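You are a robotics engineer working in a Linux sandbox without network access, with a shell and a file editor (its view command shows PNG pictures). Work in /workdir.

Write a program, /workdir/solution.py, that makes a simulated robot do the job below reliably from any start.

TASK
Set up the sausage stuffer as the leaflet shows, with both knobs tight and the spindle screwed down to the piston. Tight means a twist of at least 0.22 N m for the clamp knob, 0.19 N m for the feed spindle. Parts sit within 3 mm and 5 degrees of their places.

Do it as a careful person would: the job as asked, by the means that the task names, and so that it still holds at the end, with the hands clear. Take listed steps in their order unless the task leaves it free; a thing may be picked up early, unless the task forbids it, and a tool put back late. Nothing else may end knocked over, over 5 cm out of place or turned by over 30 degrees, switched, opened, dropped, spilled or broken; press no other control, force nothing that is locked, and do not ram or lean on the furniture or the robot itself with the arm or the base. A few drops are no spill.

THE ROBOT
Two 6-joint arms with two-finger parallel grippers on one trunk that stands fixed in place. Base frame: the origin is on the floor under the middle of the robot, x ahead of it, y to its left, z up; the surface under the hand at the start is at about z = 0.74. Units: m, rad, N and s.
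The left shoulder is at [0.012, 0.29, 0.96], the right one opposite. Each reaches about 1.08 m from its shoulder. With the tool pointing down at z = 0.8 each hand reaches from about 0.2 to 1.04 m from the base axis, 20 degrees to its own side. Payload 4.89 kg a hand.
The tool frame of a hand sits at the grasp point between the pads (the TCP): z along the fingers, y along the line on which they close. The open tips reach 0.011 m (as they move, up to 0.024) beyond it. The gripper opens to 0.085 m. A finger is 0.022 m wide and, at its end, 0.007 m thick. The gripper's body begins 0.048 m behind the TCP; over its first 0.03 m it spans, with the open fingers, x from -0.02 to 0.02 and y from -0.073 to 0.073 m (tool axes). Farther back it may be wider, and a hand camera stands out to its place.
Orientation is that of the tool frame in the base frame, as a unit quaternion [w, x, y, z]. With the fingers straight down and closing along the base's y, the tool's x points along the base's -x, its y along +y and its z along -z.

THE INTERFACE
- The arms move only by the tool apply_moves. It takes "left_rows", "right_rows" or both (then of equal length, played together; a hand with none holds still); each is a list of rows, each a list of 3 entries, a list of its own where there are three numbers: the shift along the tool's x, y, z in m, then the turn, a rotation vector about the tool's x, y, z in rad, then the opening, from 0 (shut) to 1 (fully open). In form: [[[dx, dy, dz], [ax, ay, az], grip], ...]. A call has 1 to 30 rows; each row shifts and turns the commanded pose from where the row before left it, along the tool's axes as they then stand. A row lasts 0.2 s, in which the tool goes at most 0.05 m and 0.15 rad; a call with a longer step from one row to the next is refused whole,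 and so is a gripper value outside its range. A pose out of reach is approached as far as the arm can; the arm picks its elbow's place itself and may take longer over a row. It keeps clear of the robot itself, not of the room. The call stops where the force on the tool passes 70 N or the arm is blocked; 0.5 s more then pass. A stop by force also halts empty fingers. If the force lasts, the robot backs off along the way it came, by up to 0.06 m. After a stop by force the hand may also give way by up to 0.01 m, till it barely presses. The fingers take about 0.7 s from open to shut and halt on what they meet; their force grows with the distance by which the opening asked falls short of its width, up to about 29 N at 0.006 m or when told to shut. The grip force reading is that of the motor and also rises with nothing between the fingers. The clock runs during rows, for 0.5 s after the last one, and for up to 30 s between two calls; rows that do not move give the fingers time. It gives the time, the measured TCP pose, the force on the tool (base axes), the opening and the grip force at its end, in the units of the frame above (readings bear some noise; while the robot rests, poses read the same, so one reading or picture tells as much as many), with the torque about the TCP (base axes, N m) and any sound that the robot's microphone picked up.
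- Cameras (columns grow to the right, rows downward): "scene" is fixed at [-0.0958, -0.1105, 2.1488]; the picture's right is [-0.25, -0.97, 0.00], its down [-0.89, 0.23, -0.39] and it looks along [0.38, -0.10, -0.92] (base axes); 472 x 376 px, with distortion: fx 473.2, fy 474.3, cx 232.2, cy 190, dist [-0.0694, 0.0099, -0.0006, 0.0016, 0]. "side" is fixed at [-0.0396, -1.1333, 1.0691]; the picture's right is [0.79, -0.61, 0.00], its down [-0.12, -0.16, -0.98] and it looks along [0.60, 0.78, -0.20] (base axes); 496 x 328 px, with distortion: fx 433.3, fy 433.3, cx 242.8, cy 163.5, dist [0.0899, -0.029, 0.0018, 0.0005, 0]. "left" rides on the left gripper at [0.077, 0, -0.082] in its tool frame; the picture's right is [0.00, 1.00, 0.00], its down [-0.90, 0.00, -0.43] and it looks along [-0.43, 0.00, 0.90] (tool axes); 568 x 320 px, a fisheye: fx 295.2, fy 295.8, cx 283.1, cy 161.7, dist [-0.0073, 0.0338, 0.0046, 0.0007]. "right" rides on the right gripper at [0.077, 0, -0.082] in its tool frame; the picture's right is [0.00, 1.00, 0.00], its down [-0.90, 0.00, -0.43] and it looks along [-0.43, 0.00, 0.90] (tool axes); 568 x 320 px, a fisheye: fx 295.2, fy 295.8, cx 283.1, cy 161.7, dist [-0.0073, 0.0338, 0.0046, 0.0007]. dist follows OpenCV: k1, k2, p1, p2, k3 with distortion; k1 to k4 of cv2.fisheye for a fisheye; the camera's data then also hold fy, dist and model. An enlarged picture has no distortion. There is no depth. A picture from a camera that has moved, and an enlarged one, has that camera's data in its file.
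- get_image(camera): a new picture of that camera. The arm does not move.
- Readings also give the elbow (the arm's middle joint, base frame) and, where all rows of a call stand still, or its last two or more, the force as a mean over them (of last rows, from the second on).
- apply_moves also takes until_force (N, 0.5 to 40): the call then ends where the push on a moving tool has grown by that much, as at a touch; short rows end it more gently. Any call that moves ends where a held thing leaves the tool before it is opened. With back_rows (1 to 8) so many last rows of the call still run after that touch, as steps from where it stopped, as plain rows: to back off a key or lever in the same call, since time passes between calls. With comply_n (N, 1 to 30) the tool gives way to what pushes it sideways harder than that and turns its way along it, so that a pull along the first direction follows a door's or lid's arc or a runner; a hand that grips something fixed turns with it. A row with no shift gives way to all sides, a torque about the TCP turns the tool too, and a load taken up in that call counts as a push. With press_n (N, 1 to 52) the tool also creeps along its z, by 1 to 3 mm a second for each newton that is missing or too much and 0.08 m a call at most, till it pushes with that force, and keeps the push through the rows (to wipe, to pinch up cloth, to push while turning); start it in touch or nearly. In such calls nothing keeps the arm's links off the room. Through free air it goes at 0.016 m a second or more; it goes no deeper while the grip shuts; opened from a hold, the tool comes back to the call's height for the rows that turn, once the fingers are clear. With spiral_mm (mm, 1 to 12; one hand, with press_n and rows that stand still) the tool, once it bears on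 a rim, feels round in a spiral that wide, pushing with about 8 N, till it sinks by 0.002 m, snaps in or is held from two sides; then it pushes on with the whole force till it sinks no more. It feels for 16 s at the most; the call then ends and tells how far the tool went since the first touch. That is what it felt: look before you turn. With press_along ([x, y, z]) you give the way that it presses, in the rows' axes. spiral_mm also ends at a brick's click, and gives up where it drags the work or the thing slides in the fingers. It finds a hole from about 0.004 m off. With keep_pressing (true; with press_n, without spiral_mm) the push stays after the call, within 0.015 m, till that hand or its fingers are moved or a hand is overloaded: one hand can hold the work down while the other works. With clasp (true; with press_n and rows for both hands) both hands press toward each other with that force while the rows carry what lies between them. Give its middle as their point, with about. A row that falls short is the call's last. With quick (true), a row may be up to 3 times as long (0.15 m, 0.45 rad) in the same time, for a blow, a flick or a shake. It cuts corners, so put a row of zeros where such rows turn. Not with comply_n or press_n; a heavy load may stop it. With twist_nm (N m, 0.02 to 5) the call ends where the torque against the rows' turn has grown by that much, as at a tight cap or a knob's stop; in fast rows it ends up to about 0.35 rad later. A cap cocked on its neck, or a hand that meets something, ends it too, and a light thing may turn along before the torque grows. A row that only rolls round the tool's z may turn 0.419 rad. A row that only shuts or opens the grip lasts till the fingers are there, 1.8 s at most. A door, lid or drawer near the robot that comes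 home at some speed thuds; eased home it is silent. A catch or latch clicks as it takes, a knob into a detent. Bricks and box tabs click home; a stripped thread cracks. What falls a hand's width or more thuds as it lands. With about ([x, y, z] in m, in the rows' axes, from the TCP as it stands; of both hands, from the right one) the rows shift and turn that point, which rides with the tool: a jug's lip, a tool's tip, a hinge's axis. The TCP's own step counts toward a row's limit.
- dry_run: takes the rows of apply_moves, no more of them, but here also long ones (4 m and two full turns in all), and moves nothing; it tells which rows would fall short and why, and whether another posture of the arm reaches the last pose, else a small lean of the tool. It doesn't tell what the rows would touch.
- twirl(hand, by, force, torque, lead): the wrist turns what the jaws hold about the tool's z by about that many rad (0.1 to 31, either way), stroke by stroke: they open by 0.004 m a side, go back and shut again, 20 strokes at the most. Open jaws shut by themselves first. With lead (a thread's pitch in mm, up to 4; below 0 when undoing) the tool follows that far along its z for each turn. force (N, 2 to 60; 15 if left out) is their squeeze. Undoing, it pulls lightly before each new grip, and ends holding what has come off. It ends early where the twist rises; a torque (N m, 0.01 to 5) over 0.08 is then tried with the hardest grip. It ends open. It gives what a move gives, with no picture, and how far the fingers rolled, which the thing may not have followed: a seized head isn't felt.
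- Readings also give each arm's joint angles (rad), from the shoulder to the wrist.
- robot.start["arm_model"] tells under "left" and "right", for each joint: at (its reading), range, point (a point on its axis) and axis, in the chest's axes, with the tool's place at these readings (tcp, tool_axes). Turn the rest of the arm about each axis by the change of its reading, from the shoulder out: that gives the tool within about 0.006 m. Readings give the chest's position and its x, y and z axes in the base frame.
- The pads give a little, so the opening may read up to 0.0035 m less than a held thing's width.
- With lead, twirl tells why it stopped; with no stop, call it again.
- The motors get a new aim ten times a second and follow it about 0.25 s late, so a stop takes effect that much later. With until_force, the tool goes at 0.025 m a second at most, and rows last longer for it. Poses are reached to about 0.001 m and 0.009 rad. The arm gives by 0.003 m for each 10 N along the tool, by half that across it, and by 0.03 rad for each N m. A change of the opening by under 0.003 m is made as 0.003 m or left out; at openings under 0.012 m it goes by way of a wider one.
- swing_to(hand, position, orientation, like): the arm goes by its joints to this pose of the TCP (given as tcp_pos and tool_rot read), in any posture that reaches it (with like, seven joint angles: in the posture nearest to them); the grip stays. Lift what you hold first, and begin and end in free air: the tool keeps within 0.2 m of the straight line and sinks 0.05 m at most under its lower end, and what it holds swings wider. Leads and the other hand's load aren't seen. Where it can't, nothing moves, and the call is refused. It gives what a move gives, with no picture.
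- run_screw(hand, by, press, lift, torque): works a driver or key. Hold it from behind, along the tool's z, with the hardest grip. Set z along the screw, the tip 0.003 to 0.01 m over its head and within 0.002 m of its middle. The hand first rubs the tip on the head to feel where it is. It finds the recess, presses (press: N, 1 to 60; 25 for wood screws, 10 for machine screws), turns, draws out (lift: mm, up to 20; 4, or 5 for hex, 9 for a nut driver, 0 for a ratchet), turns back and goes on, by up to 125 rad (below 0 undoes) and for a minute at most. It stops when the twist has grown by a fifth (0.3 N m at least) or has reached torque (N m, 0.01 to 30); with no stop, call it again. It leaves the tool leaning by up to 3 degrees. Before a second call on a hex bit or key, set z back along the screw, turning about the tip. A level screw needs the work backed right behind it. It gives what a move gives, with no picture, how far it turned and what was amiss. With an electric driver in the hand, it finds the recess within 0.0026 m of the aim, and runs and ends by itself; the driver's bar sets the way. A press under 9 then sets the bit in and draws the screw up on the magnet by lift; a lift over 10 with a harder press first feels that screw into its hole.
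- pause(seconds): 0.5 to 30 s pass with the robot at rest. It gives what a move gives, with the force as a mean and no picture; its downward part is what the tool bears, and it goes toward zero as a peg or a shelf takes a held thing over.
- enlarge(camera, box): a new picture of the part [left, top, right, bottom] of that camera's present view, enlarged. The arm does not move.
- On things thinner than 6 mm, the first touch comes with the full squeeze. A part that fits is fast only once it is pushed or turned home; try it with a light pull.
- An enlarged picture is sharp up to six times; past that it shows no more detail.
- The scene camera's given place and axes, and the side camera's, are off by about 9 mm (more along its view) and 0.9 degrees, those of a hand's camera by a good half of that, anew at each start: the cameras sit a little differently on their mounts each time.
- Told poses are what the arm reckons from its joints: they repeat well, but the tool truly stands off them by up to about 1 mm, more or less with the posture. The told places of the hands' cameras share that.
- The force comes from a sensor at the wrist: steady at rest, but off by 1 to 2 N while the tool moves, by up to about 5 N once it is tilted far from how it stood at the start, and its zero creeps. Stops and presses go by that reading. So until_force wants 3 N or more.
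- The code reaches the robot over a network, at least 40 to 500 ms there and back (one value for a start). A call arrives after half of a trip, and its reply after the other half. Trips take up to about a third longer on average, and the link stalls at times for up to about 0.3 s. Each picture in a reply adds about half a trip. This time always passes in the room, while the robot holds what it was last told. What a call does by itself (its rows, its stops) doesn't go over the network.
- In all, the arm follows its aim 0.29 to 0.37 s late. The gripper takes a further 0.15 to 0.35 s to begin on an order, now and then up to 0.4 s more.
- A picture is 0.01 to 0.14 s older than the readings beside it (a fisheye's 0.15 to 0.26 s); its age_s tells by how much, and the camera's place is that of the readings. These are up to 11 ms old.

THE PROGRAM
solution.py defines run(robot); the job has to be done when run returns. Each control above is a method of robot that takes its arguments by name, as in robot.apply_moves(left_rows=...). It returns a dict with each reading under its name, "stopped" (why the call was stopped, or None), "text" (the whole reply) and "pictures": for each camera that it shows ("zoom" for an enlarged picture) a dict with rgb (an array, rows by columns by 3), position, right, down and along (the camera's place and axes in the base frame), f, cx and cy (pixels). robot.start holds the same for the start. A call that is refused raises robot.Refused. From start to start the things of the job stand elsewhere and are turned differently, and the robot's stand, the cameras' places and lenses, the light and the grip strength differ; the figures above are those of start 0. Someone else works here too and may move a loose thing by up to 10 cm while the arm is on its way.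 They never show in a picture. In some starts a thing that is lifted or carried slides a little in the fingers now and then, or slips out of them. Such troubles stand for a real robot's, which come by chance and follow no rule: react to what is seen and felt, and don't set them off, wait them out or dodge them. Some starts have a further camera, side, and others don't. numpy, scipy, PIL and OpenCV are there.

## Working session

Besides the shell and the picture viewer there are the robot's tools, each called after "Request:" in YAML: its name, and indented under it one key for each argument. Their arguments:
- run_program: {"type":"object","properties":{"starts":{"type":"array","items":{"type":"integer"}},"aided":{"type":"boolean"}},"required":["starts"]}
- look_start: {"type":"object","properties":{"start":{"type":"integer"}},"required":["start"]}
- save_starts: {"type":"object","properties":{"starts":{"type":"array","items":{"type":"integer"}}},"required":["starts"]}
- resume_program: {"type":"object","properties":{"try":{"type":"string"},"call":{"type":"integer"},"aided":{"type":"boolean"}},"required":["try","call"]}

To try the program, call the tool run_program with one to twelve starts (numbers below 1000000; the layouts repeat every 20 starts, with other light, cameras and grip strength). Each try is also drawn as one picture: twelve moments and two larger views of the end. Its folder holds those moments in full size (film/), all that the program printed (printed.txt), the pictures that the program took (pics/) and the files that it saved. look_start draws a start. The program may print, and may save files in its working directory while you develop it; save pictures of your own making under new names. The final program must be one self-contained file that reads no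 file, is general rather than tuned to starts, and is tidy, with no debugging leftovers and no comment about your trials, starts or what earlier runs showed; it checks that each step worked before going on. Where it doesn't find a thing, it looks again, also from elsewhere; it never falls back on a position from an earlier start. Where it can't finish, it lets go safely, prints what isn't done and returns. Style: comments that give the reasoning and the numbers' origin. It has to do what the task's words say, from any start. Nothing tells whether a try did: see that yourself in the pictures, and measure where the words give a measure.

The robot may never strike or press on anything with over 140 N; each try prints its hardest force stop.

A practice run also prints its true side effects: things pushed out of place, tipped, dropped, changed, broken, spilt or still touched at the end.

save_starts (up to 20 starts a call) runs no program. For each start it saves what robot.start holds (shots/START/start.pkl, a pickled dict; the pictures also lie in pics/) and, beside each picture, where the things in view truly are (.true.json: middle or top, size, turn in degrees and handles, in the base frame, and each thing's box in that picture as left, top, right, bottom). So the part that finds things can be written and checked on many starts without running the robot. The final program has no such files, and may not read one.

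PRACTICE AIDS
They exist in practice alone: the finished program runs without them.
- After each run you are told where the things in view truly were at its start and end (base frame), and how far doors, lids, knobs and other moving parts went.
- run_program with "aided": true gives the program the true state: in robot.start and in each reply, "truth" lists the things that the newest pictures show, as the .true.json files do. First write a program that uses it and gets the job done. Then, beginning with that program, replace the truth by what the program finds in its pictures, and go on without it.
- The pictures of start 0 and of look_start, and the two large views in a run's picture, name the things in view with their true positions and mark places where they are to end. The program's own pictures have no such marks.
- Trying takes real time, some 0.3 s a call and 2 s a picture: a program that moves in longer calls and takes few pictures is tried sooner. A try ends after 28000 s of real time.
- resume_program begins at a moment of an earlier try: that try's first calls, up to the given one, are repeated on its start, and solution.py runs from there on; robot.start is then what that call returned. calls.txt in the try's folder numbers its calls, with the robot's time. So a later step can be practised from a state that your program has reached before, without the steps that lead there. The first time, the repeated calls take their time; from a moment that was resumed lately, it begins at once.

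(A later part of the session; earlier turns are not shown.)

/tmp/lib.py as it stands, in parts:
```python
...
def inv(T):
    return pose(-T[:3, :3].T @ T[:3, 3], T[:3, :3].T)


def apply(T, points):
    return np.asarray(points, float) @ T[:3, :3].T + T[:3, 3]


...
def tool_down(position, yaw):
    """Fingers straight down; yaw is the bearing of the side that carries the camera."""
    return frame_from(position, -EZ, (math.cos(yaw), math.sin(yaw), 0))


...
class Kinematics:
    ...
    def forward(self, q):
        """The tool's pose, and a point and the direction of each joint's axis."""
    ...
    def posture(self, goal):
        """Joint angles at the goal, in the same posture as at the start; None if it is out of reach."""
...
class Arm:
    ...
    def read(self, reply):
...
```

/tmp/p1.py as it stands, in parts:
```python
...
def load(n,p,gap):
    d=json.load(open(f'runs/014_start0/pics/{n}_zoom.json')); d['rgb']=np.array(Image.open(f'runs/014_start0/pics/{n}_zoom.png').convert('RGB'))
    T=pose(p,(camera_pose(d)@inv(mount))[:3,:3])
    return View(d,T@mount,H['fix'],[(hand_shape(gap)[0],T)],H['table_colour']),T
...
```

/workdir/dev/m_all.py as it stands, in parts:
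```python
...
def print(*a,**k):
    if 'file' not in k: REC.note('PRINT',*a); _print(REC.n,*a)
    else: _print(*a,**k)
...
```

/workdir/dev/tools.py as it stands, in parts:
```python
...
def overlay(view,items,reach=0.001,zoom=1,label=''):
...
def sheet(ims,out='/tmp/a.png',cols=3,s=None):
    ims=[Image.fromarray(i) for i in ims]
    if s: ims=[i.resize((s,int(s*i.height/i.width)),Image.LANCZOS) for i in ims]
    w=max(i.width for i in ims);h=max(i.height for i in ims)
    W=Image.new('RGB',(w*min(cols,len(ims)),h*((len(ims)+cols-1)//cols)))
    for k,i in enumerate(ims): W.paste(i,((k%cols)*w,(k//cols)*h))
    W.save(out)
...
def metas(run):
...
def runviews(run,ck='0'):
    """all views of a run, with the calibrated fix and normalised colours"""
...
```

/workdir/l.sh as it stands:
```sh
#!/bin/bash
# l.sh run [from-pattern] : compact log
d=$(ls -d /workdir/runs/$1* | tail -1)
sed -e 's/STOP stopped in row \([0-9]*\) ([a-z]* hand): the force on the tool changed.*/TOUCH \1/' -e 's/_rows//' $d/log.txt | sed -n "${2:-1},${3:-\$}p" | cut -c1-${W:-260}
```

```bash
cd /workdir && cat src/j_screw.py src/k_run.py dev/rec.py dev/m_all.py dev/m_carry.py dev/tools.py dev/ed.py
```

```text
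# ----------------------------------------------------------------------------
# Screwing
# ----------------------------------------------------------------------------

# The thread's pitch; the turn after which the part offers the same grasp again; how far the fingers rise to pass
# over its handle; the height of its foot when it is home; the twist (N m) that the task calls tight; and the twist
# aimed at. That is several times the reading's noise (0.015) more, but short of what makes the pads slip on a knob
# (0.5) or the frame slide round under the spindle (0.33).
Thread = namedtuple("Thread", "pitch period lift home tight aim")
THREADS = {"knob": Thread(0.00125, 45 * DEG, 0.0, BRIDGE_TOP, 0.22, 0.34),
           "spindle": Thread(0.004, 180 * DEG, 0.021, MEAT_TOP + 0.032, 0.19, 0.245)}
ROLL_LIMIT = 2.95       # rad; the last joint ends at 3.05


class Screwer(Fitter):
    def screw_rows(self, hand, angle, pace):
        """Rows that turn the held screw in about its own axis and follow its lead."""
        count = max(1, math.ceil(abs(angle) / pace))
        step = shift(z=-THREADS[hand.held.kind].pitch * angle / count / (2 * math.pi)) @ turn(-EZ * angle / count)
        return [hand.row(hand.hold @ step @ inv(hand.hold))] * count

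    def stroke(self, hand, pace):
        """Turns till the wrist is at its end. Returns whether the screw began to resist before that."""
        hand.play(self.screw_rows(hand, ROLL_LIMIT - hand.roll, pace) + [hand.row()], twist_nm=0.1)
        return bool(hand.stopped)

    def start_thread(self, thing, seat):
        """Sets a screw on its thread and gives it a first, slow stroke. Returns the hand, which still holds it."""
        hand = self.fetch_spindle() if thing is self.spindle else self.fetch_for(thing, seat)
        hanging = self.insert(hand, seat)
        hand.move(moved(hand.T, -MM * EZ), rest=0)
        first = hand.roll
        cocked = self.stroke(hand, ROW_TURN)
        if not cocked:
            # Pulled with 4 N more than its weight, a screw whose thread has not taken just comes up.
            low = hand.T
            hand.move(moved(low, 0.007 * EZ), speed=0.0007, rest=0, until_force=float(np.clip(hand.force[2] - hanging + 4, 4, 12)))
            if hand.stopped and hand.T[2, 3] < low[2, 3] + 0.004:
                self.fitted.append(thing)
                return hand
        hand.play(self.screw_rows(hand, first - hand.roll, ROW_TURN) + [hand.row()])
        raise Failed(f"the thread of the {thing.kind} has not taken")

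    def regrip(self, hand, thing, axis):
        """Lets go, turns the wrist back and grips again, square on the thread's axis. Returns the torque's zero."""
        thread = THREADS[thing.kind]
        if hand.held:
            T, hand.held = hand.T @ hand.hold, None
            thing.T = upright((*axis[:2], T[2, 3]), yaw_of(T))
            hand.set_gap(hand.width + 0.014)
        back = thread.period * math.floor((hand.roll + ROLL_LIMIT) / thread.period)
        count = max(1, math.ceil(back / ROW_ROLL))
        hand.play([hand.row(shift(z=-thread.lift))] + [hand.row(turn(-EZ * back / count))] * count + [hand.row()] * 2)
        zero = hand.torque[2]
        if thing is self.spindle:
            self.sight_spindle(hand)
        grasp = min(HUB_GRASPS if thing is self.spindle else grasps(thing), key=lambda g: gap_between(hand.T, thing.T @ g.local)[1])
        hand.move(thing.T @ grasp.local, speed=0.01, rest=1)
        zero = (zero + hand.torque[2]) / 2
        hand.set_gap(0)
        hand.held, hand.hold = thing, inv(grasp.local)
        return zero

    def sight_spindle(self, hand):
        """Fits its height and the turn of its handle, on which the fingers must not land; its axis is known."""
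        spindle = self.spindle
        view = hand.shoot(spindle.middle, spindle.radius + 0.01)
        T, share = fit(SPINDLE_FROM_ABOVE, spindle.T, [view], (0.001, 0.001, 0.002, 0.002, 0.002, 0.2), 0.004)
        if share > 0.4:
            spindle.T = upright((*spindle.T[:2, 3], T[2, 3]), yaw_of(T))

    def tighten(self, hand, thread, zero):
        """Goes on in small steps till the twist, read at rest, is what is aimed at; it grows by 1.5 N m a rad.

        A call that is stopped by twist_nm would not do here, since the wrist then springs back and undoes a little.
        """
        twists = [0.0]
        while len(twists) < 25 and hand.roll < ROLL_LIMIT:
            hand.play(self.screw_rows(hand, 0.03 if twists[-1] > 0.12 else 0.06, ROW_TURN) + [hand.row()] * 2)
            twists.append(hand.torque[2] - zero)
            # Where it is tight enough but grows no more, something is slipping and further turning does no good.
            if min(twists[-2:]) > thread.aim or sum(twist > thread.tight + 0.03 for twist in twists) > 8:
                return True
        return False

    def screw_home(self, hand, thing, seat):
        thread = THREADS[thing.kind]
        axis = (self.base_for(thing) @ seat.poses[0])[:3, 3]
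        for _ in range(20):
            self.regrip(hand, thing, axis)
            # Within 3 mm of home the pace is slow, so that the stop overshoots by only 0.1 rad.
            near = thing.T[2, 3] - self.frame.T[2, 3] < thread.home + 0.002 + thread.pitch / 2
            if self.stroke(hand, 0.08 if near else ROW_ROLL) and self.tighten(hand, thread, self.regrip(hand, thing, axis)):
                hand.let_go()
                return self.confirm(hand, thing, shift(*seat.poses[0][:2, 3], thread.home))
        raise Failed(f"the {thing.kind} does not come tight")


# ----------------------------------------------------------------------------
# The job
# ----------------------------------------------------------------------------

class Job(Screwer):
    def attempt(self, step, *arguments):
        """Tries a step up to six times. Every other time the hands are emptied and the table is looked over first."""
        for number in range(6):
            try:
                if number and number % 2 == 0:
                    self.empty_hands(keep=[self.spindle, *self.fitted])
                    self.survey()
                return step(*arguments)
            except (Failed, self.robot.Refused) as failure:
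                print(f"Try {number + 1}: {failure}.")
        raise Failed("six tries have failed")

    def empty_hands(self, keep=()):
        for hand in self.hands:
            if hand.held and hand.held not in keep:
                if hand.held in self.fitted:
                    hand.let_go()
                else:
                    self.put_down(hand, self.free_spots(hand.held, [])[:40])

    def prepare(self):
        self.attempt(self.survey)
        for hand in self.hands:
            self.attempt(self.calibrate, hand)
        self.refine_survey()
        self.attempt(self.make_room_for_horn)

    def screw(self, thing, seat):
        self.attempt(self.screw_home, self.attempt(self.start_thread, thing, seat), thing, seat)

    def steps(self):
        """The leaflet's order. Horn and barrel share a panel; the horn goes first, while there is room for the hand."""
        steps = [("finding the parts", self.prepare)]
        for thing in (self.horn, self.barrel, self.piston, self.bridge):
            steps.append((f"fitting the {thing.kind}", functools.partial(self.attempt, self.fit_part, thing)))
        for name, thing, seat in zip(("first knob", "second knob", "spindle"), (*self.knobs, self.spindle),
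                                     (*KNOB_SEATS, SEATS["spindle"])):
            steps.append((f"screwing the {name} tight", functools.partial(self.screw, thing, seat)))
        return steps

    def withdraw(self):
        """Sets down what the hands still hold, and takes them away from the table."""
        for action in (self.empty_hands, *(functools.partial(self.park, hand) for hand in self.hands)):
            try:
                action()
            except (Failed, self.robot.Refused) as failure:
                print(f"While withdrawing: {failure}.")


def run(robot):
    job = Job(robot)
    steps = job.steps()
    for number, (_, step) in enumerate(steps):
        try:
            step()
        except Failed:
            print("Not done:", ", ".join(name for name, _ in steps[number:]))
            break
    job.withdraw()


# ---- development only ----
import pickle as _pk, sys as _sys, time as _time, os as _os
def fmt(T): return np.round(np.r_[T[:3,3]*1000,rotvec(T)/DEG],2).tolist()
class Rec:
    """Logs all calls to log.txt"""
    def __init__(s, robot, start=None):
        s.r=robot; s.start=start or robot.start; s.Refused=robot.Refused; s.n=0; s.f=open('log.txt','w'); s.truth={}; s.t=0
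        s.learn(robot.start)
        global REC; REC=s
    def learn(s,r):
        l=r.get('truth') or []
        for n in {t['name'] for t in l}: s.truth[n]=[t for t in l if t['name']==n]
    def note(s,*a):
        print('   #',*a,file=s.f,flush=True)
    def __getattr__(s,name):
        fn=getattr(s.r,name)
        def call(**k):
            s.n+=1
            d=' '.join(f"{a}={len(b) if a.endswith('rows') and not isinstance(b,int) else (np.round(b,3).tolist() if isinstance(b,(list,float)) else b)}" for a,b in k.items())
            try: r=fn(**k)
            except Exception as e:
                print(s.n,name,d,'REFUSED',e,file=s.f,flush=True); raise
            side='left' if 'left_rows' in k or k.get('hand')=='left' else 'right'
            o=''
            if 't' in r:
                s.t=r['t']
                o=f"t={r['t']} p={r[side+'_tcp_pos']} F={r.get(side+'_mean force',r[side+'_contact_force'])} M={r[side+'_torque']} gap={r[side+'_finger_gap']} g={r[side+'_grasp_force']} q6={r[side+'_joint angles'][-1]}".replace(', ',',')
            ex=[l for l in r['text'].split('\n') if l and not l.startswith(('left_','right_','t:','chest','left joints allow','right joints allow','every row')) and 'times; it has' not in l]
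            if name not in('dry_run','enlarge') or ex: print(s.n,name.replace('apply_moves','mv'),d,o,('STOP '+str(r['stopped'])) if r['stopped'] else '',' | '.join(ex),file=s.f,flush=True)
            s.learn(r)
            return r
        return call
    def true(s,kind):
        return [t for n,l in s.truth.items() if kind in n for t in l]
_fit=fit; _fitn=[0]
def _overlay(view,shape,T,label):
    im=np.clip(view.rgb*([115,135,150] if view.rgb.max()<20 else 1),0,255).astype(np.uint8).copy()
    p,n,o,off,st=view.edges(shape,T,0.001)
    if len(p):
        for q,a,s in zip(view.project(apply(T,p)),off,st):
            cv2.circle(im,tuple(int(round(x*8)) for x in q),8,(0,255,0) if s>8 and abs(a)<2 else (255,0,255),-1,cv2.LINE_AA,3)
    cv2.putText(im,label,(3,18),0,0.6,(255,255,0),2)
    return im
def fit(shape,T,views,*a,**k):
    T2,share=_fit(shape,T,views,*a,**k)
    f=_sys._getframe(1); names=[]
    while f is not None and len(names)<5: names.append(f.f_code.co_name); f=f.f_back
    if 'find' not in names:
        who=[n for n in names if n not in('<genexpr>','best_fit','<listcomp>')][0]
        REC.note(f'fit {REC.n}',who,round(share,2),'d',fmt(inv(T)@T2))
        _os.makedirs('ov',exist_ok=True)
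        cv2.imwrite(f'ov/{REC.n:03d}_{who}.jpg',_overlay(views[0],shape,T2,f'{REC.n} {who} {share:.2f}')[...,::-1])
    return T2,share
def checkpoint(W,name,extra=None):
    r=REC.pause(seconds=0.5)
    for h in W.hands: h.read(r)
    st=dict(n=REC.n,start=REC.start,T=[t.T for t in W.things],table=W.table.corners/MM,extra=extra,fitted=[W.things.index(t) for t in W.fitted],
        hands=[dict(fix=h.fix,table_colour=h.table_colour,grip=h.grip,hold=h.hold,width=h.width,held=W.things.index(h.held) if h.held else None) for h in W.hands])
    _pk.dump(st,open(f'ck_{name}.pkl','wb')); REC.note('CHECKPOINT',name,REC.n)
def restore(robot,path):
    st=_pk.load(open(path,'rb')); R=Rec(robot,st['start']); R.n=st['n']; W=Job(R)
    W.table=Solid(st['table']); W.fitted=[W.things[i] for i in st.get('fitted',[])]
    for t,T in zip(W.things,st['T']): t.T=T
    for h,d in zip(W.hands,st['hands']):
        h.__dict__.update(d); h.held=None if d['held'] is None else W.things[d['held']]; h.read(robot.start)
    return W,st['extra']
_view=Hand.view
def _logged_view(s,picture):
    v=_view(s,picture)
    with open('views.pkl','ab') as f:
        _pk.dump(dict(n=REC.n,key=(tuple(np.round(picture['position'],4)),round(picture['cx'],1),round(picture['cy'],1)),told=v.told,fix=s.fix,tc=s.table_colour,T=s.T,gap=s.gap,hold=s.hold,side=s.side,things=[t.T for t in s.things],truth=dict(REC.truth)),f)
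    return v
Hand.view=_logged_view

_steps=Job.steps
def _logged_steps(W):
    def wrap_(k,name,step):
        def go():
            REC.note('STEP',name); step(); checkpoint(W,str(k))
        return go
    return [(name,wrap_(k,name,step)) for k,(name,step) in enumerate(_steps(W))]
Job.steps=_logged_steps
_print=print
def print(*a,**k):
    if 'file' not in k: REC.note('PRINT',*a); _print(REC.n,*a)
    else: _print(*a,**k)
_run=run
def run(robot):
    _run(Rec(robot))

NAMES=dict(knob='clamp knob',piston='piston',bridge='bridge',barrel='filled barrel',horn='stuffing horn',spindle='feed spindle')
def report(W,h,thing,why):
    R=REC
    R.pause(seconds=1.5)
    h.aim_gap(MAX_GAP)
    guess=thing.middle
    h.travel(*W.lookouts(h,guess,0.3)); h.shoot(guess,thing.radius+0.12)
    r=R.get_image(camera=h.side)
    l=[t for t in r.get('truth',[]) if t['name']==NAMES[thing.kind]]
    if not l: print(why,thing.kind,'not in view'); return False
    t=min(l,key=lambda t:np.linalg.norm(np.array(t['centre'])-guess)); c=np.array(t['centre'])
    print(why,thing.kind,'n',R.n,'tilt',t['tilt'],'z',t['foot_top_z'],'moved',round(np.linalg.norm((c-guess)[:2]),3))
    h.travel(*W.lookouts(h,c,0.16)); h.shoot(c,thing.radius+0.025)
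    h.travel(moved(h.T@turn(EZ*math.copysign(90*DEG,-h.roll)),EZ*0.04)); h.shoot(c,thing.radius+0.025)
    thing.T=moved(thing.T,(c-thing.middle)*(1,1,0))
    return t['tilt']<10 or thing.kind in('horn','spindle')
def run(robot):
    R=Rec(robot); W=Job(R); W.attempt(W.survey)
    for h in W.hands: W.attempt(W.calibrate,h)
    W.refine_survey(); checkpoint(W,'0')
    parts=[W.horn,W.piston,W.bridge,W.knobs[0],W.knobs[1],W.spindle,W.barrel]; bad=[]
    for rnd in range(2):
        for thing in parts:
            if thing in bad: continue
            h=None
            try:
                h=W.attempt(W.fetch,thing,lambda hand,g:True)
                home=thing.T; T0=h.T
                h.travel(*[pose((x,y,1.02),T0[:3,:3]) for x,y in ((0.55,0.2 if T0[1,3]<0.05 else -0.1),(0.55,0))])
                s=h.measure_hold(); 
                if rnd==0:
                    W.put_down(h,[home]); continue
                spot=W.free_spots(thing,[])[0]@inv(h.hold)
                h.travel(moved(spot,0.05*EZ))
                h.held=None; thing.T=spot@h.hold; h.aim_gap(h.width+0.006)
                h.move(moved(h.T,0.10*EZ),speed=0.025,rest=3)
                report(W,h,thing,'drop')
            except Failed as e:
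                print(R.n,e)
                if 'slipped' in str(e):
                    h=W.left if 'left' in str(e) else W.right
                    print('  at',np.round(h.position,3),'t',R.t)
                    try:
                        if not report(W,h,thing,'SLIP'): bad.append(thing)
                    except Failed as e: print(e); bad.append(thing)
                else:
                    bad.append(thing)
                    try: W.empty_hands()
                    except Failed: return
import sys,glob,pickle,json,os
_src=''.join(open(f).read() for f in sorted(glob.glob('/workdir/src/*.py')))
open('/tmp/lib.py','w').write(_src)
exec(compile(_src,'/tmp/lib.py','exec'))
from PIL import Image, ImageDraw
from scipy.optimize import least_squares
np.set_printoptions(precision=3,suppress=True,linewidth=170)
def overlay(view,items,reach=0.001,zoom=1,label=''):
    im=np.clip(view.rgb*([115,135,150] if view.rgb.max()<20 else 1),0,255).astype(np.uint8).copy()
    if zoom!=1: im=cv2.resize(im,None,fx=zoom,fy=zoom,interpolation=cv2.INTER_CUBIC)
    for shape,T in items:
        p,n,o,off,st=view.edges(shape,T,reach)
        if len(p)==0: continue
        for q,a,s in zip(view.project(apply(T,p)),off,st):
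            c=(0,255,0) if s>8 and abs(a)<1.5 else (255,0,255)
            cv2.circle(im,tuple(int(round(((x+0.5)*zoom-0.5)*8)) for x in q),8,c,-1,cv2.LINE_AA,3)
    cv2.putText(im,str(label),(3,18),0,0.6,(255,255,0),2)
    return im
def sheet(ims,out='/tmp/a.png',cols=3,s=None):
    ims=[Image.fromarray(i) for i in ims]
    if s: ims=[i.resize((s,int(s*i.height/i.width)),Image.LANCZOS) for i in ims]
    w=max(i.width for i in ims);h=max(i.height for i in ims)
    W=Image.new('RGB',(w*min(cols,len(ims)),h*((len(ims)+cols-1)//cols)))
    for k,i in enumerate(ims): W.paste(i,((k%cols)*w,(k//cols)*h))
    W.save(out)
def ortho(view,T,x,y,res):
    xs=np.arange(x[0],x[1],res); ys=np.arange(y[1],y[0],-res)
    X,Y=np.meshgrid(xs,ys); P=apply(T,np.stack([X,Y,X*0],-1).reshape(-1,3)*MM)
    im=np.clip(view.colours(view.project(P).reshape(len(ys),len(xs),2)),0,255).astype(np.uint8)
    return im
def fitdims(make,dims,free,poses,groups,reach=(3,2,1.2,0.8,0.8),posefree=(1,1,1,0,0,1),cams=None):
    """groups: list of (pose index, view). cams: list of lists of views sharing a fix."""
    dims=dict(dims); poses=list(poses); pf=np.array(posefree,bool); cams=cams or []
    for rc in reach:
        shape=make(**dims); obs=[]
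        for pi,v in groups:
            p,n,o,off,st=v.edges(shape,poses[pi],rc*MM); k=st>8
            obs.append((pi,v,o[k],v.project(apply(poses[pi],p[k]))+n[k]*off[k,None]))
        fx0=[c[0].fix for c in cams]; cache={}
        def unpack(x):
            d=dict(dims); d.update({k:dims[k]+x[i] for i,k in enumerate(free)}); i=len(free); P=[]
            for T in poses:
                t=np.zeros(6); t[pf]=x[i:i+pf.sum()]; i+=pf.sum(); P.append(T@twist(t*[MM,MM,MM,.01,.01,.01]))
            for c,f0 in zip(cams,fx0):
                f=f0@twist(x[i:i+6]*[MM,MM,MM,.003,.003,.003]); i+=6
                for v in c: v.fix=f
            return d,P
        def res(x):
            d,P=unpack(x); key=tuple(d.values())
            if key not in cache: cache[key]=make(**d)
            sh=cache[key]; out=[]
            for pi,v,o,t in obs:
                for j in np.unique(o):
                    fl=v.project(apply(P[pi],sh[j].corners)); lp=fl[cv2.convexHull(fl.astype(np.float32),returnPoints=False).ravel()]
                    sd=np.roll(lp,-1,0)-lp; ok=np.linalg.norm(sd,axis=1)>0.05; nn=unit(sd[ok][:,::-1]*(1,-1))
                    out.append((t[o==j]@nn.T-(lp[ok]*nn).sum(1)).max(1))
            return np.r_[np.concatenate(out),x*0.02]
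        n=len(free)+pf.sum()*len(poses)+6*len(cams)
        def jac(x):
            r0=res(x); return np.column_stack([(res(x+0.05*e)-r0)/0.05 for e in np.eye(n)])
        r=least_squares(res,np.zeros(n),jac,loss='cauchy',f_scale=max(0.5,rc*0.6),max_nfev=4)
        dims,poses=unpack(r.x)
    print('median res',np.median(np.abs(r.fun)),'n',len(r.fun)); print({k:round(float(v),2) for k,v in dims.items()})
    return dims,poses
def show(T): return np.r_[T[:3,3]*1000,rotvec(T)/DEG]

def tablecol(pics):
    X,Y=np.meshgrid(np.linspace(.45,.95,50),np.linspace(-.55,.45,100)); P=np.stack([X,Y,X*0+.74],-1).reshape(-1,3); c=[]
    for v in map(View,pics):
        px=v.project(P); px=px[v.holds(px)]; c.append(v.colours(px[None])[0])
    return np.median(np.vstack(c),0)
def truepose(t):
    return np.array(t['centre'])
KINDS=("frame", "board", "barrel", "bridge", "piston", "horn", "spindle", "knob", "knob", "leaflet")
def metas(run):
    d=sorted(glob.glob(f'/workdir/runs/{run}*'))[-1]; out={}; files={}
    for f in sorted(glob.glob(d+'/pics/*zoom.json')):
        j=json.load(open(f)); files.setdefault((tuple(np.round(j['position'],4)),round(j['cx'],1),round(j['cy'],1)),[]).append(f)
    with open(d+'/views.pkl','rb') as f:
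        while True:
            try: m=pickle.load(f)
            except EOFError: break
            l=files.get(m['key'],[]); m['file']=l.pop(0) if l else None; out[m['n']]=m
    return out
def loadview(m):
    d=json.load(open(m['file'])); d['rgb']=np.array(Image.open(m['file'][:-4]+'png').convert('RGB'))
    return View(d,m['told'],m['fix'],[(hand_shape(round(m['gap']/MM))[0],m['T'])],m['tc'])
def runviews(run,ck='0'):
    """all views of a run, with the calibrated fix and normalised colours"""
    d=sorted(glob.glob(f'/workdir/runs/{run}*'))[-1]
    m=metas(run); st=pickle.load(open(f'{d}/ck_{ck}.pkl','rb')); H=dict(zip(('left','right'),st['hands'])); vs={}
    for k in sorted(m):
        if m[k]['file'] is None: continue
        mm=dict(m[k]); h=H[mm['side']]
        if (mm['tc']==1).all(): mm['tc']=h['table_colour']
        mm['fix']=h['fix']; vs[k]=loadview(mm); vs[k].k=k; vs[k].meta=mm
    return vs,st
def sub(path, old, new):
    path='/workdir/src/'+path
    s=open(path).read()
    assert s.count(old)==1, (path, old, s.count(old))
    open(path,'w').write(s.replace(old,new))
```

```bash
cd /workdir && grep -H "knob" runs/024_start*/printed.txt | sed 's/runs\///;s/\/printed.txt//' | cut -c1-140
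```

```text
024_start10:drop knob n 317 tilt 180 z [0.74, 0.76] moved 0.045
024_start10:drop knob n 344 tilt 0 z [0.74, 0.76] moved 0.002
024_start11:drop knob n 292 tilt 0 z [0.74, 0.76] moved 0.002
024_start11:drop knob n 319 tilt 180 z [0.74, 0.76] moved 0.041
024_start12:drop knob n 293 tilt 180 z [0.74, 0.76] moved 0.051
024_start12:drop knob n 320 tilt 90 z [0.733, 0.778] moved 0.087
024_start13:drop knob n 292 tilt 0 z [0.74, 0.76] moved 0.019
024_start13:drop knob n 319 tilt 180 z [0.74, 0.76] moved 0.053
024_start14:drop knob n 258 tilt 180 z [0.74, 0.76] moved 0.057
024_start14:drop knob not in view
024_start15:drop knob n 257 tilt 180 z [0.74, 0.76] moved 0.04
024_start15:drop knob not in view
024_start16:drop knob n 341 tilt 47 z [0.73, 0.776] moved 0.092
024_start16:drop knob n 368 tilt 0 z [0.74, 0.76] moved 0.001
024_start6:drop knob n 281 tilt 180 z [0.74, 0.76] moved 0.084
024_start6:drop knob n 308 tilt 0 z [0.74, 0.76] moved 0.002
024_start7:drop knob n 288 tilt 0 z [0.74, 0.76] moved 0.001
024_start7:drop knob n 315 tilt 180 z [0.74, 0.76] moved 0.051
024_start8:drop knob n 298 tilt 0 z [0.74, 0.76] moved 0.003
024_start8:drop knob not in view
024_start9:drop knob n 292 tilt 90 z [0.733, 0.778] moved 0.018
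024_start9:drop knob n 319 tilt 0 z [0.74, 0.76] moved 0.002
```

```bash
cd /workdir && cat > /tmp/k1.py <<'E'
exec(open('/workdir/dev/tools.py').read())
cases=[(6,281),(7,315),(10,317),(13,319),(9,292),(12,320),(16,341)]
ims=[]
for s,n in cases:
    vs,st=runviews(f'024_start{s}')
    ks=sorted(vs); i=max(j for j,k in enumerate(ks) if k<n)
    print(s,n,ks[i:i+3])
    for k in ks[i:i+3]:
        ims.append(overlay(vs[k],[],label=f'{s}:{k}'))
sheet(ims,cols=6,s=280)
E
python3 /tmp/k1.py
```

```text
6 281 [280, 284, 287]
7 315 [314, 318, 321]
10 317 [316, 320, 323]
13 319 [318, 322, 325]
9 292 [291, 295, 298]
12 320 [319, 323, 326]
16 341 [340, 344, 347]
```

View /tmp/a.png

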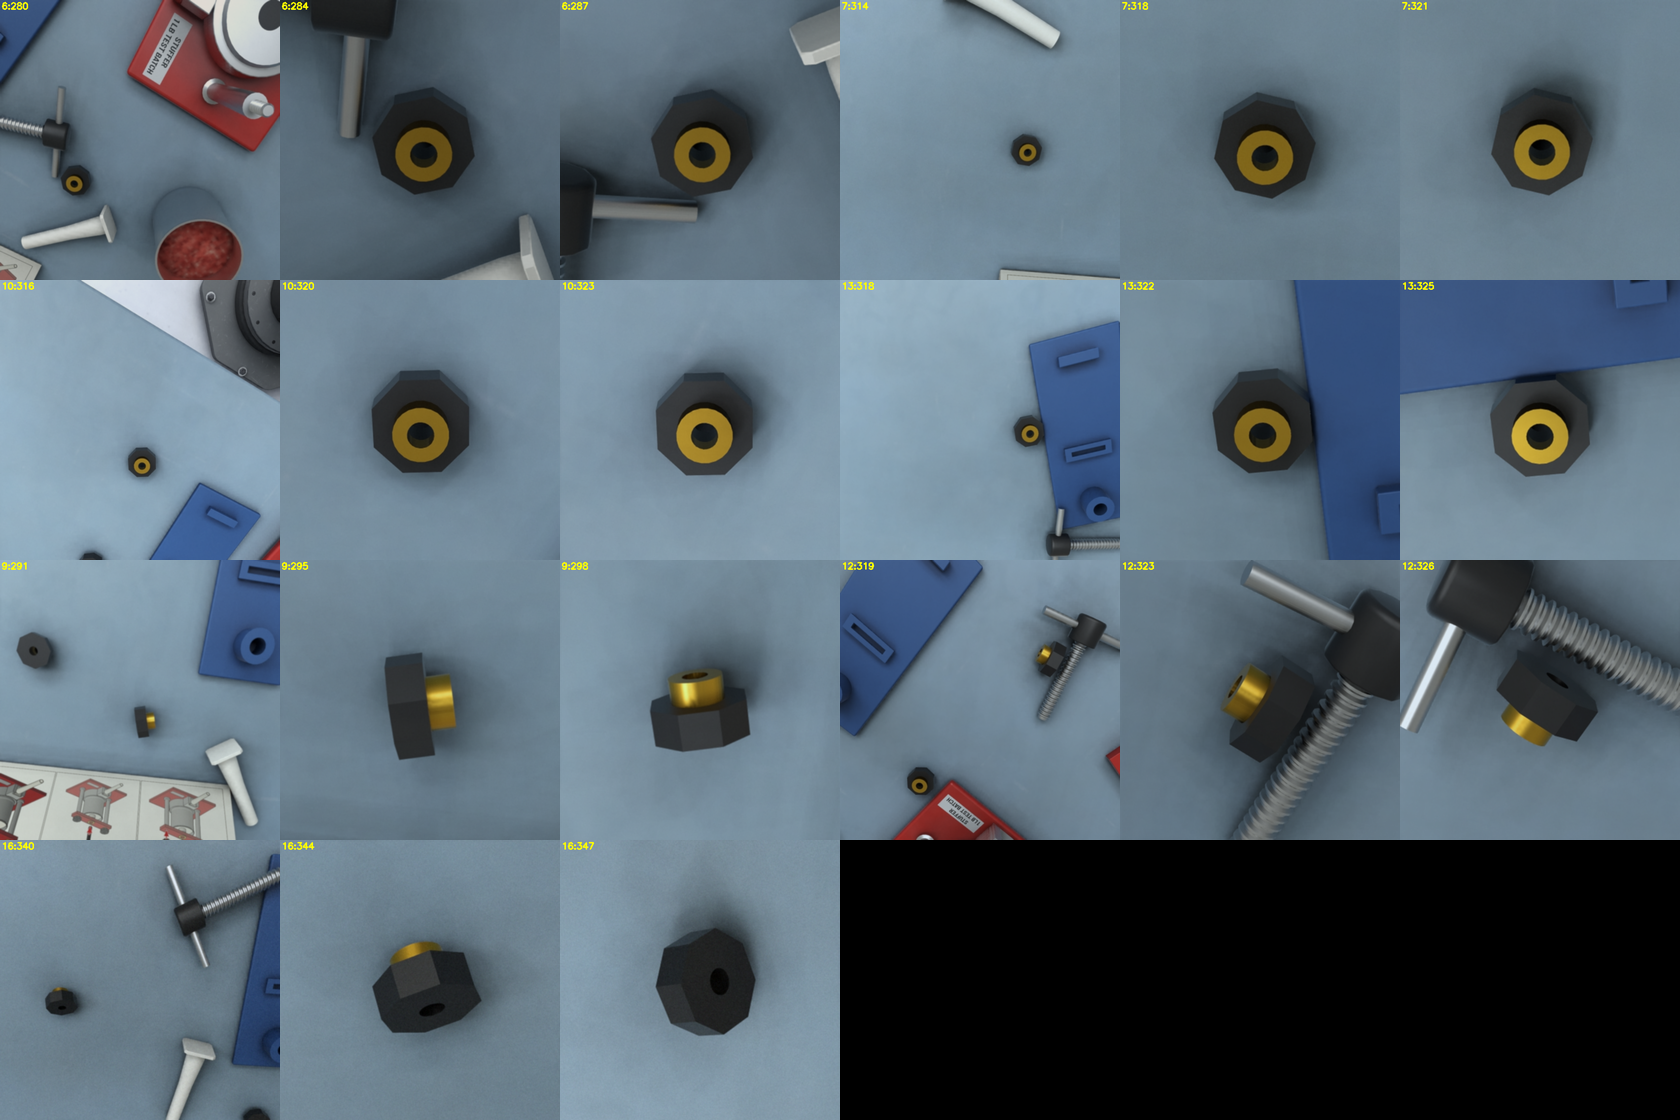

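```bash
cd /workdir && for s in 8 14 15; do echo == $s; cut -c1-150 runs/024_start$s/printed.txt | tail -9; done; cat > /tmp/k2.py <<'E'
exec(open('/workdir/dev/tools.py').read())
import re
ims=[]
for s in (8,14,15):
    vs,st=runviews(f'024_start{s}')
    log=open(f'/workdir/runs/024_start{s}/log.txt').read()
    ns=[int(m) for m in re.findall(r'^(\d+) get_image',log,re.M)]
    ks=sorted(vs)
    for n in ns:
        k=max(k for k in ks if k<n)
        if not any(n<j<n+5 for j in ks) or True:
            pass
    print(s,ns)
    for n in ns[-6:]:
        k=max(k for k in ks if k<n); ims.append(overlay(vs[k],[],label=f'{s}:{k}'))
sheet(ims,cols=6,s=280)
E
python3 /tmp/k2.py
```

```text
== 8
drop horn n 213 tilt 90 z [0.73, 0.776] moved 0.028
drop piston n 242 tilt 0 z [0.74, 0.772] moved 0.002
drop bridge n 269 tilt 0 z [0.74, 0.754] moved 0.001
drop knob n 298 tilt 0 z [0.74, 0.76] moved 0.003
drop knob not in view
drop spindle not in view
drop barrel not in view
== 14
59 the right hand cannot set the horn down as it holds it
176 the left hand cannot set the barrel down as it holds it
drop piston n 202 tilt 0 z [0.74, 0.772] moved 0.0
drop bridge n 229 tilt 0 z [0.74, 0.754] moved 0.0
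drop knob n 258 tilt 180 z [0.74, 0.76] moved 0.057
drop knob not in view
drop spindle not in view
== 15
56 the right hand finds no way to [0.55 0.2  1.02]
drop piston n 201 tilt 0 z [0.74, 0.772] moved 0.002
drop bridge n 228 tilt 0 z [0.74, 0.754] moved 0.002
drop knob n 257 tilt 180 z [0.74, 0.76] moved 0.04
drop knob not in view
drop spindle not in view
drop barrel not in view
8 [213, 242, 269, 298, 325, 349, 372]
14 [202, 229, 258, 285, 309]
15 [201, 228, 257, 284, 308, 331]
```

View /tmp/a.png

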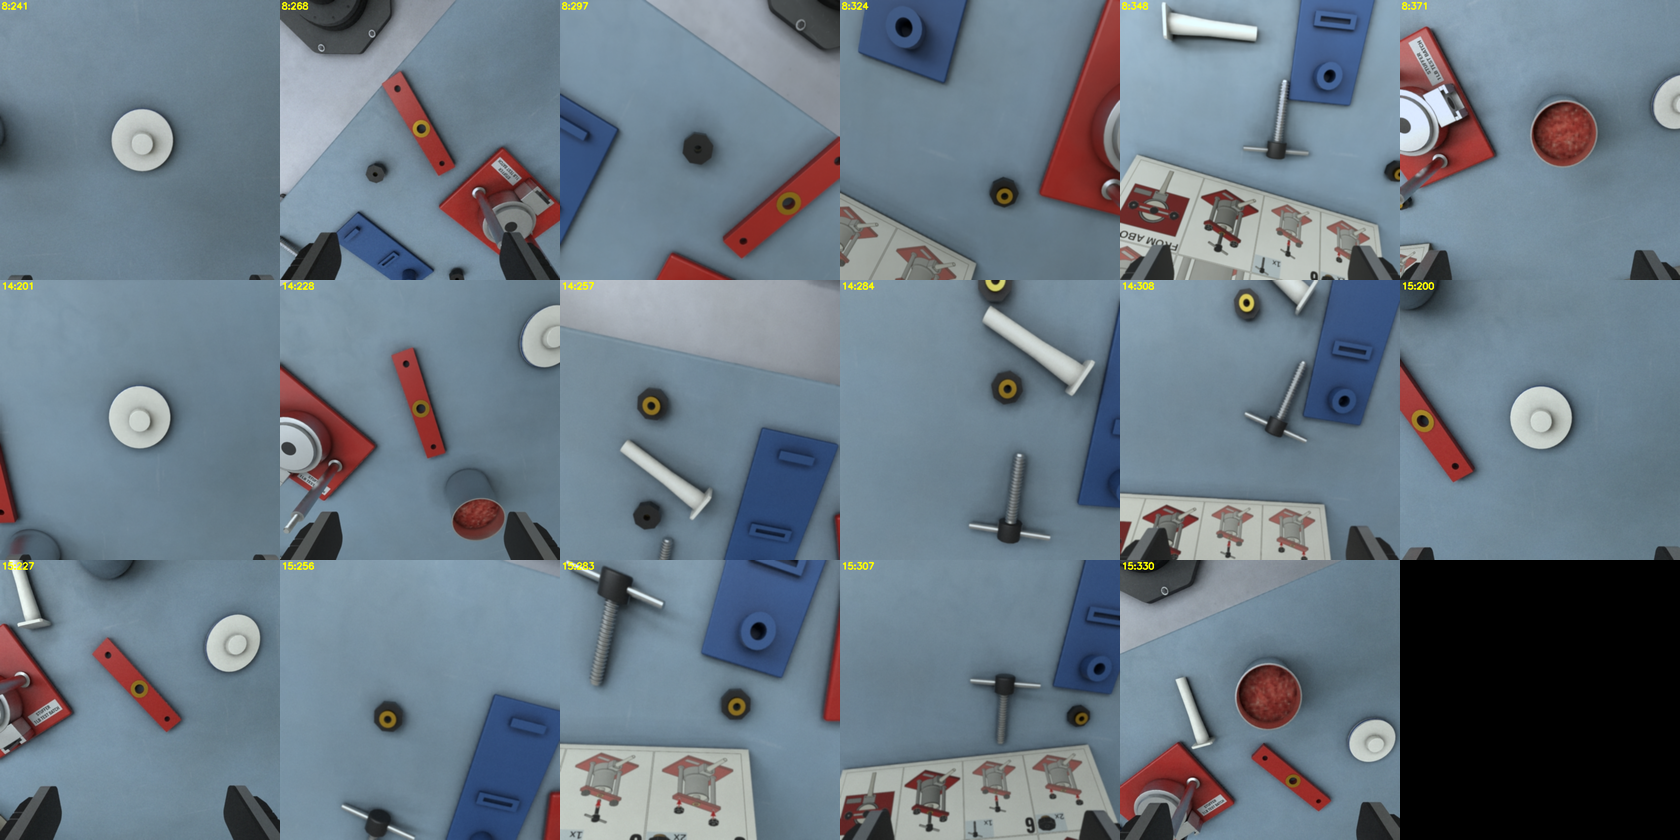

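```bash
cd /workdir && cut -c1-150 runs/024_start16/printed.txt; n=$(grep "missed the barrel" runs/024_start16/printed.txt | head -1 | cut -d' ' -f1); grep -n "^$n " runs/024_start16/log.txt | cut -d: -f1 | while read l; do W=200 ./l.sh 024_start16 $((l-22)) $((l+3)); done; echo; grep -h -o "gap=0.00[0-9]*" runs/024_start*/log.txt | sort | uniq -c
```

```text
78 the piston slipped out of the left hand
  at [0.724 0.117 0.995] t 183.5
SLIP piston n 83 tilt 0 z [0.74, 0.772] moved 0.079
101 the bridge slipped out of the left hand
  at [0.67  0.339 0.893] t 220.9
SLIP bridge n 106 tilt 0 z [0.74, 0.754] moved 0.021
Try 1: the barrel slipped out of the right hand.
Try 2: the fingers missed the barrel.
drop horn n 256 tilt 5 z [0.73, 0.776] moved 0.001
drop piston n 285 tilt 0 z [0.74, 0.772] moved 0.0
drop bridge n 312 tilt 0 z [0.74, 0.754] moved 0.002
drop knob n 341 tilt 47 z [0.73, 0.776] moved 0.092
drop knob n 368 tilt 0 z [0.74, 0.76] moved 0.001
Try 1: the spindle slipped out of the right hand.
drop spindle n 411 tilt 84 z [0.72, 0.784] moved 0.047
drop barrel n 438 tilt 0 z [0.74, 0.84] moved 0.019

     14 gap=0.0038
     15 gap=0.0039
     15 gap=0.004
      8 gap=0.0041
     17 gap=0.0043
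     18 gap=0.0044
      9 gap=0.0046
      2 gap=0.0048
      5 gap=0.0099
```

```bash
cd /workdir && ls; ls shots | head -30 | tr '\n' ' '; cat > /tmp/k3.py <<'E'
exec(open('/workdir/dev/tools.py').read())
st=pickle.load(open('/workdir/runs/024_start6/ck_0.pkl','rb'))
class R: start=st['start']
a=Arm(R,'right')
T,p,ax=a.joints.forward(a.q)
print(apply(inv(T),p)); print(a.joints.low,a.joints.high); print(p)
import time; t=time.time()
for i in range(50): a.joints.posture(tool_down((0.6,-0.1+i*.002,0.8),2.5))
print((time.time()-t)/50)
E
python3 /tmp/k3.py
```

```text
__pycache__
b.sh
dev
l.sh
mont.py
pics
runs
shots
solution.py
src
start0
0 1 10 11 12 13 14 15 16 17 18 19 2 3 4 5 6 7 8 9 [[ 0.486 -0.297  0.078]
 [ 0.529 -0.166  0.078]
 [ 0.418 -0.268 -0.34 ]
 [ 0.056 -0.152 -0.242]
 [ 0.095 -0.031 -0.242]
 [-0.    -0.    -0.142]]
[-2.947 -1.638  0.055 -1.132 -2.947 -3.034] [2.947 1.935 2.842 4.745 2.947 3.034]
[[ 0.06  -0.42   0.96 ]
 [ 0.018 -0.289  0.96 ]
 [ 0.13  -0.39   1.378]
 [ 0.491 -0.274  1.279]
 [ 0.452 -0.153  1.279]
 [ 0.547 -0.123  1.179]]
0.001813507080078125
```

```bash
cd /workdir && grep -n "gap=0.0099\|gap=0.000\|gap=0.0 " runs/024_start16/log.txt | cut -c1-60; l=$(grep -n "gap=0.000\|gap=0.0 " runs/024_start16/log.txt | sed -n 3p | cut -d: -f1); awk '$1>=178 && $1<=205 || /#/' runs/024_start16/log.txt | sed -n '/^178 /,/^205 /p' | sed 's/_rows//' | cut -c1-210
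```

```text
63:78 mv left_rows=23 t=183.5 p=[0.7235,0.1172,0.9949] F=[-0
78:101 mv left_rows=23 t=220.9 p=[0.6704,0.339,0.8927] F=[-0
149:181 mv right_rows=9 t=388.7 p=[0.8415,-0.048,0.8917] F=[
160:196 mv right_rows=3 t=410.8 p=[0.849,-0.0716,0.8427] F=[
298:387 mv right_rows=9 t=797.2 p=[0.6292,-0.2985,0.8219] F=
178 mv right=5 t=380.7 p=[0.8415,-0.0476,0.882] F=[0.28,-0.12,0.25] M=[0.05,0.03,0.01] gap=0.0241 g=0.2 q6=0.113  
179 mv right=13 until_force=6 t=384.3 p=[0.8412,-0.0482,0.8416] F=[0.2,0.0,0.4] M=[0.01,0.03,0.01] gap=0.0241 g=0.2 q6=0.113  
180 mv right=3 t=386.4 p=[0.8412,-0.0482,0.8417] F=[-0.05,0.0,0.57] M=[0.06,-0.07,-0.03] gap=0.0039 g=38.2 q6=0.115  
181 mv right=9 t=388.7 p=[0.8415,-0.048,0.8917] F=[0.26,0.12,-0.6] M=[-0.08,0.03,0.0] gap=0.0 g=32.9 q6=0.113 STOP stopped in row 9 (right hand): the held thing left the tool; the commanded pose is now the meas
183 mv right=8 t=391.8 p=[0.835,-0.0069,0.9503] F=[0.44,0.26,-0.27] M=[-0.01,0.04,0.0] gap=0.0851 g=0.1 q6=-0.15  
   # fit 184 check 0.08 d [5.24, -6.34, 0.76, 0.0, -0.0, 0.0]
186 mv right=9 t=395.4 p=[0.7661,-0.0443,1.0793] F=[0.75,0.54,-0.48] M=[-0.07,0.08,0.01] gap=0.0851 g=0.0 q6=-0.18  
189 mv right=9 t=398.9 p=[0.8432,-0.0309,0.9483] F=[0.73,0.56,0.23] M=[-0.09,0.11,0.0] gap=0.0851 g=0.1 q6=-0.152  
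   # fit 190 check 1.0 d [-0.65, -0.2, 1.79, -0.0, -0.01, 0.0]
192 mv right=8 t=402.6 p=[0.8493,-0.0718,0.8918] F=[0.47,0.67,0.5] M=[-0.13,0.05,0.01] gap=0.0851 g=0.1 q6=0.086  
   # fit 193 check 0.99 d [-0.07, 0.02, -0.13, 0.0, 0.01, -0.0]
   # fit 193 check 0.99 d [0.05, 0.01, 0.05, 0.01, -0.01, -0.0]
194 mv right=5 t=405.3 p=[0.8491,-0.0715,0.882] F=[0.6,0.45,0.31] M=[-0.13,0.09,-0.01] gap=0.0244 g=0.1 q6=0.084  
195 mv right=13 until_force=6 t=408.9 p=[0.8491,-0.0716,0.8426] F=[0.9,-0.2,0.6] M=[0.02,0.12,0.01] gap=0.0244 g=0.1 q6=0.084  
196 mv right=3 t=410.8 p=[0.849,-0.0716,0.8427] F=[0.76,-0.08,0.49] M=[0.02,0.13,0.02] gap=0.0 g=28.3 q6=0.084  
197 mv right=3 t=413.0 p=[0.849,-0.0716,0.8427] F=[0.75,-0.06,0.48] M=[0.02,0.11,0.01] gap=0.0241 g=0.0 q6=0.084  
198 mv right=7 t=415.3 p=[0.849,-0.0724,0.8824] F=[0.4,0.5,-0.2] M=[-0.07,0.06,-0.01] gap=0.0241 g=0.1 q6=0.084  
200 mv right=25 t=421.5 p=[0.4207,-0.6006,1.2003] F=[1.08,0.27,0.01] M=[-0.08,0.22,-0.01] gap=0.0241 g=0.0 q6=-0.808  
201 mv left=14 t=425.3 p=[0.7705,0.3397,1.1995] F=[-0.51,0.25,0.32] M=[-0.03,-0.06,-0.01] gap=0.0851 g=0.0 q6=-0.077  
204 mv left=12 t=429.4 p=[0.5297,0.3395,1.1998] F=[-0.16,0.36,-0.06] M=[-0.04,0.0,0.0] gap=0.0851 g=0.1 q6=-0.115  
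   # fit 217 check 1.0 d [-1.01, 0.92, 0.45, -0.01, -0.0, -0.0]
   # fit 220 check 0.99 d [0.06, 0.31, -0.35, 0.01, 0.02, 0.0]
   # fit 220 check 1.0 d [-0.15, -0.21, 0.25, -0.01, 0.05, -0.0]
   # fit 227 measure_hold 0.69 d [-0.26, -0.46, 0.1, 0.47, 0.01, -0.03]
   # fit 235 check 1.0 d [0.33, -0.4, 0.92, -0.18, 0.24, 1.57]
   # fit 238 check 0.99 d [-0.29, -1.01, -0.09, -0.75, 0.13, 0.5]
   # fit 238 check 1.0 d [0.31, 1.02, 0.03, 0.57, -0.16, -0.42]
   # fit 241 check 1.0 d [0.27, -0.01, 0.31, 0.09, -0.03, -0.03]
   # fit 241 check 1.0 d [-0.16, 0.36, -0.26, 0.03, 0.01, -0.17]
   # fit 248 measure_hold 0.85 d [-0.42, -0.44, 0.51, 0.01, -0.17, -0.29]
   # fit 267 check 1.0 d [1.82, -1.87, 0.62, -0.01, 0.0, 0.0]
   # fit 270 check 1.0 d [-0.31, 0.16, 0.11, -0.01, -0.0, 0.0]
   # fit 270 check 1.0 d [0.17, -0.09, -0.09, 0.0, 0.0, 0.0]
   # fit 277 measure_hold 0.98 d [0.01, 0.02, -0.28, 0.04, 0.18, -0.0]
   # fit 294 check 1.0 d [0.84, -0.74, 0.09, 0.01, 0.01, 0.02]
   # fit 297 check 1.0 d [0.06, 0.17, 0.3, 0.0, -0.02, -0.06]
   # fit 297 check 1.0 d [-0.03, -0.04, -0.02, -0.01, 0.02, 0.03]
   # fit 304 measure_hold 0.92 d [0.06, 0.28, -0.05, 0.38, 0.06, 0.03]
   # fit 323 check 1.0 d [1.47, -0.42, -0.55, -0.0, -0.0, 15.91]
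   # fit 323 check 1.0 d [1.31, -0.79, -0.56, -0.0, -0.0, 1.1]
   # fit 323 check 1.0 d [1.06, -1.1, -0.56, 0.0, -0.0, -13.72]
   # fit 326 check 0.93 d [0.15, -0.58, -0.08, 0.0, 0.0, 0.2]
   # fit 326 check 0.93 d [-0.0, -0.59, -0.08, 0.0, -0.0, -14.58]
   # fit 326 check 0.93 d [-0.16, -0.57, -0.09, 0.0, 0.0, 14.99]
   # fit 326 check 0.96 d [-0.25, 0.55, 0.76, -0.01, 0.0, -0.07]
   # fit 333 measure_hold 0.92 d [-0.5, 0.56, -0.92, -0.01, -0.22, -0.03]
   # fit 350 check 1.0 d [1.3, -0.02, -0.67, 0.0, 0.0, -13.63]
   # fit 350 check 1.0 d [1.25, -0.36, -0.67, -0.0, -0.0, 15.98]
   # fit 350 check 1.0 d [1.12, -0.67, -0.67, 0.0, -0.0, 1.18]
   # fit 353 check 1.0 d [0.24, 0.14, 0.35, -0.0, 0.0, -0.11]
   # fit 353 check 1.0 d [0.27, 0.07, 0.35, 0.0, 0.0, -14.91]
   # fit 353 check 1.0 d [0.28, -0.0, 0.35, -0.0, 0.0, 14.7]
   # fit 353 check 1.0 d [-0.37, -0.18, 0.51, 0.0, -0.0, -0.12]
   # fit 360 measure_hold 0.96 d [-0.83, 0.07, 0.75, -0.03, 0.28, -0.05]
   # fit 377 check 0.88 d [5.29, 4.03, -0.77, 1.55, -1.31, -8.52]
   # fit 380 check 0.78 d [-1.32, -1.69, 0.67, 0.03, 0.79, 2.12]
   # fit 380 check 0.83 d [1.06, 3.76, -0.37, 1.75, -0.51, -0.96]
   # fit 383 check 0.73 d [-0.02, -2.32, 1.21, -0.56, 0.13, 0.18]
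   # fit 383 check 0.78 d [0.11, 2.22, -1.15, 0.54, -0.12, -0.14]
   # fit 390 check 0.87 d [-7.28, -1.34, -8.66, -1.02, 5.77, 2.93]
   # fit 393 check 0.79 d [-2.08, -1.37, 0.1, -0.55, 1.1, 3.05]
   # fit 393 check 0.82 d [2.02, 4.69, 0.04, 2.62, -1.02, -2.32]
   # fit 396 check 0.78 d [-0.32, -2.63, 0.59, -0.88, 0.07, 0.24]
   # fit 396 check 0.8 d [0.36, 3.01, -0.41, 1.36, -0.12, -0.26]
   # fit 403 measure_hold 0.37 d [-0.39, 0.26, -0.09, -1.53, 1.51, 0.2]
   # fit 420 check 1.0 d [-0.14, -0.11, -0.01, -0.01, -0.02, -0.0]
   # fit 423 check 1.0 d [0.24, 0.04, -0.11, -0.01, -0.01, -0.0]
   # fit 423 check 1.0 d [-0.13, -0.1, 0.06, -0.03, -0.0, -0.0]
   # fit 430 measure_hold 0.71 d [0.27, -0.29, -0.04, 0.41, -0.05, -0.09]
```

```bash
cd /workdir && cat > /tmp/k4.py <<'E'
exec(open('/workdir/dev/tools.py').read())
m=metas('024_start16')
for k in sorted(m):
    if 170<k<228: print(k,m[k]['side'],m[k]['things'][2][:3,3],[t['centre'] for t in m[k]['truth'].get('filled barrel',[])])
E
python3 /tmp/k4.py
```

```text
174 right [ 0.834 -0.008  0.74 ] [[0.835, -0.008, 0.79]]
177 right [ 0.834 -0.007  0.74 ] [[0.835, -0.008, 0.79]]
184 right [ 0.835 -0.007  0.74 ] [[0.843, -0.031, 0.79]]
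187 right [ 0.835 -0.007  0.74 ] [[0.843, -0.031, 0.79]]
190 right [ 0.843 -0.031  0.738] [[0.843, -0.031, 0.79]]
193 right [ 0.842 -0.031  0.74 ] [[0.843, -0.031, 0.79]]
202 left [ 0.842 -0.031  0.74 ] [[0.792, -0.072, 0.79]]
203 left [ 0.842 -0.031  0.74 ] [[0.792, -0.072, 0.79]]
205 left [ 0.842 -0.031  0.74 ] [[0.792, -0.072, 0.79]]
206 left [ 0.842 -0.031  0.74 ] [[0.792, -0.072, 0.79]]
208 right [ 0.842 -0.031  0.74 ] [[0.792, -0.072, 0.79]]
209 right [ 0.842 -0.031  0.74 ] [[0.792, -0.072, 0.79]]
211 right [ 0.842 -0.031  0.74 ] [[0.792, -0.072, 0.79]]
212 right [ 0.842 -0.031  0.74 ] [[0.792, -0.072, 0.79]]
217 right [ 0.792 -0.073  0.74 ] [[0.792, -0.072, 0.79]]
220 right [ 0.791 -0.072  0.74 ] [[0.792, -0.072, 0.79]]
227 right [ 0.791 -0.072  0.74 ] [[0.543, 0.239, 0.967]]
```

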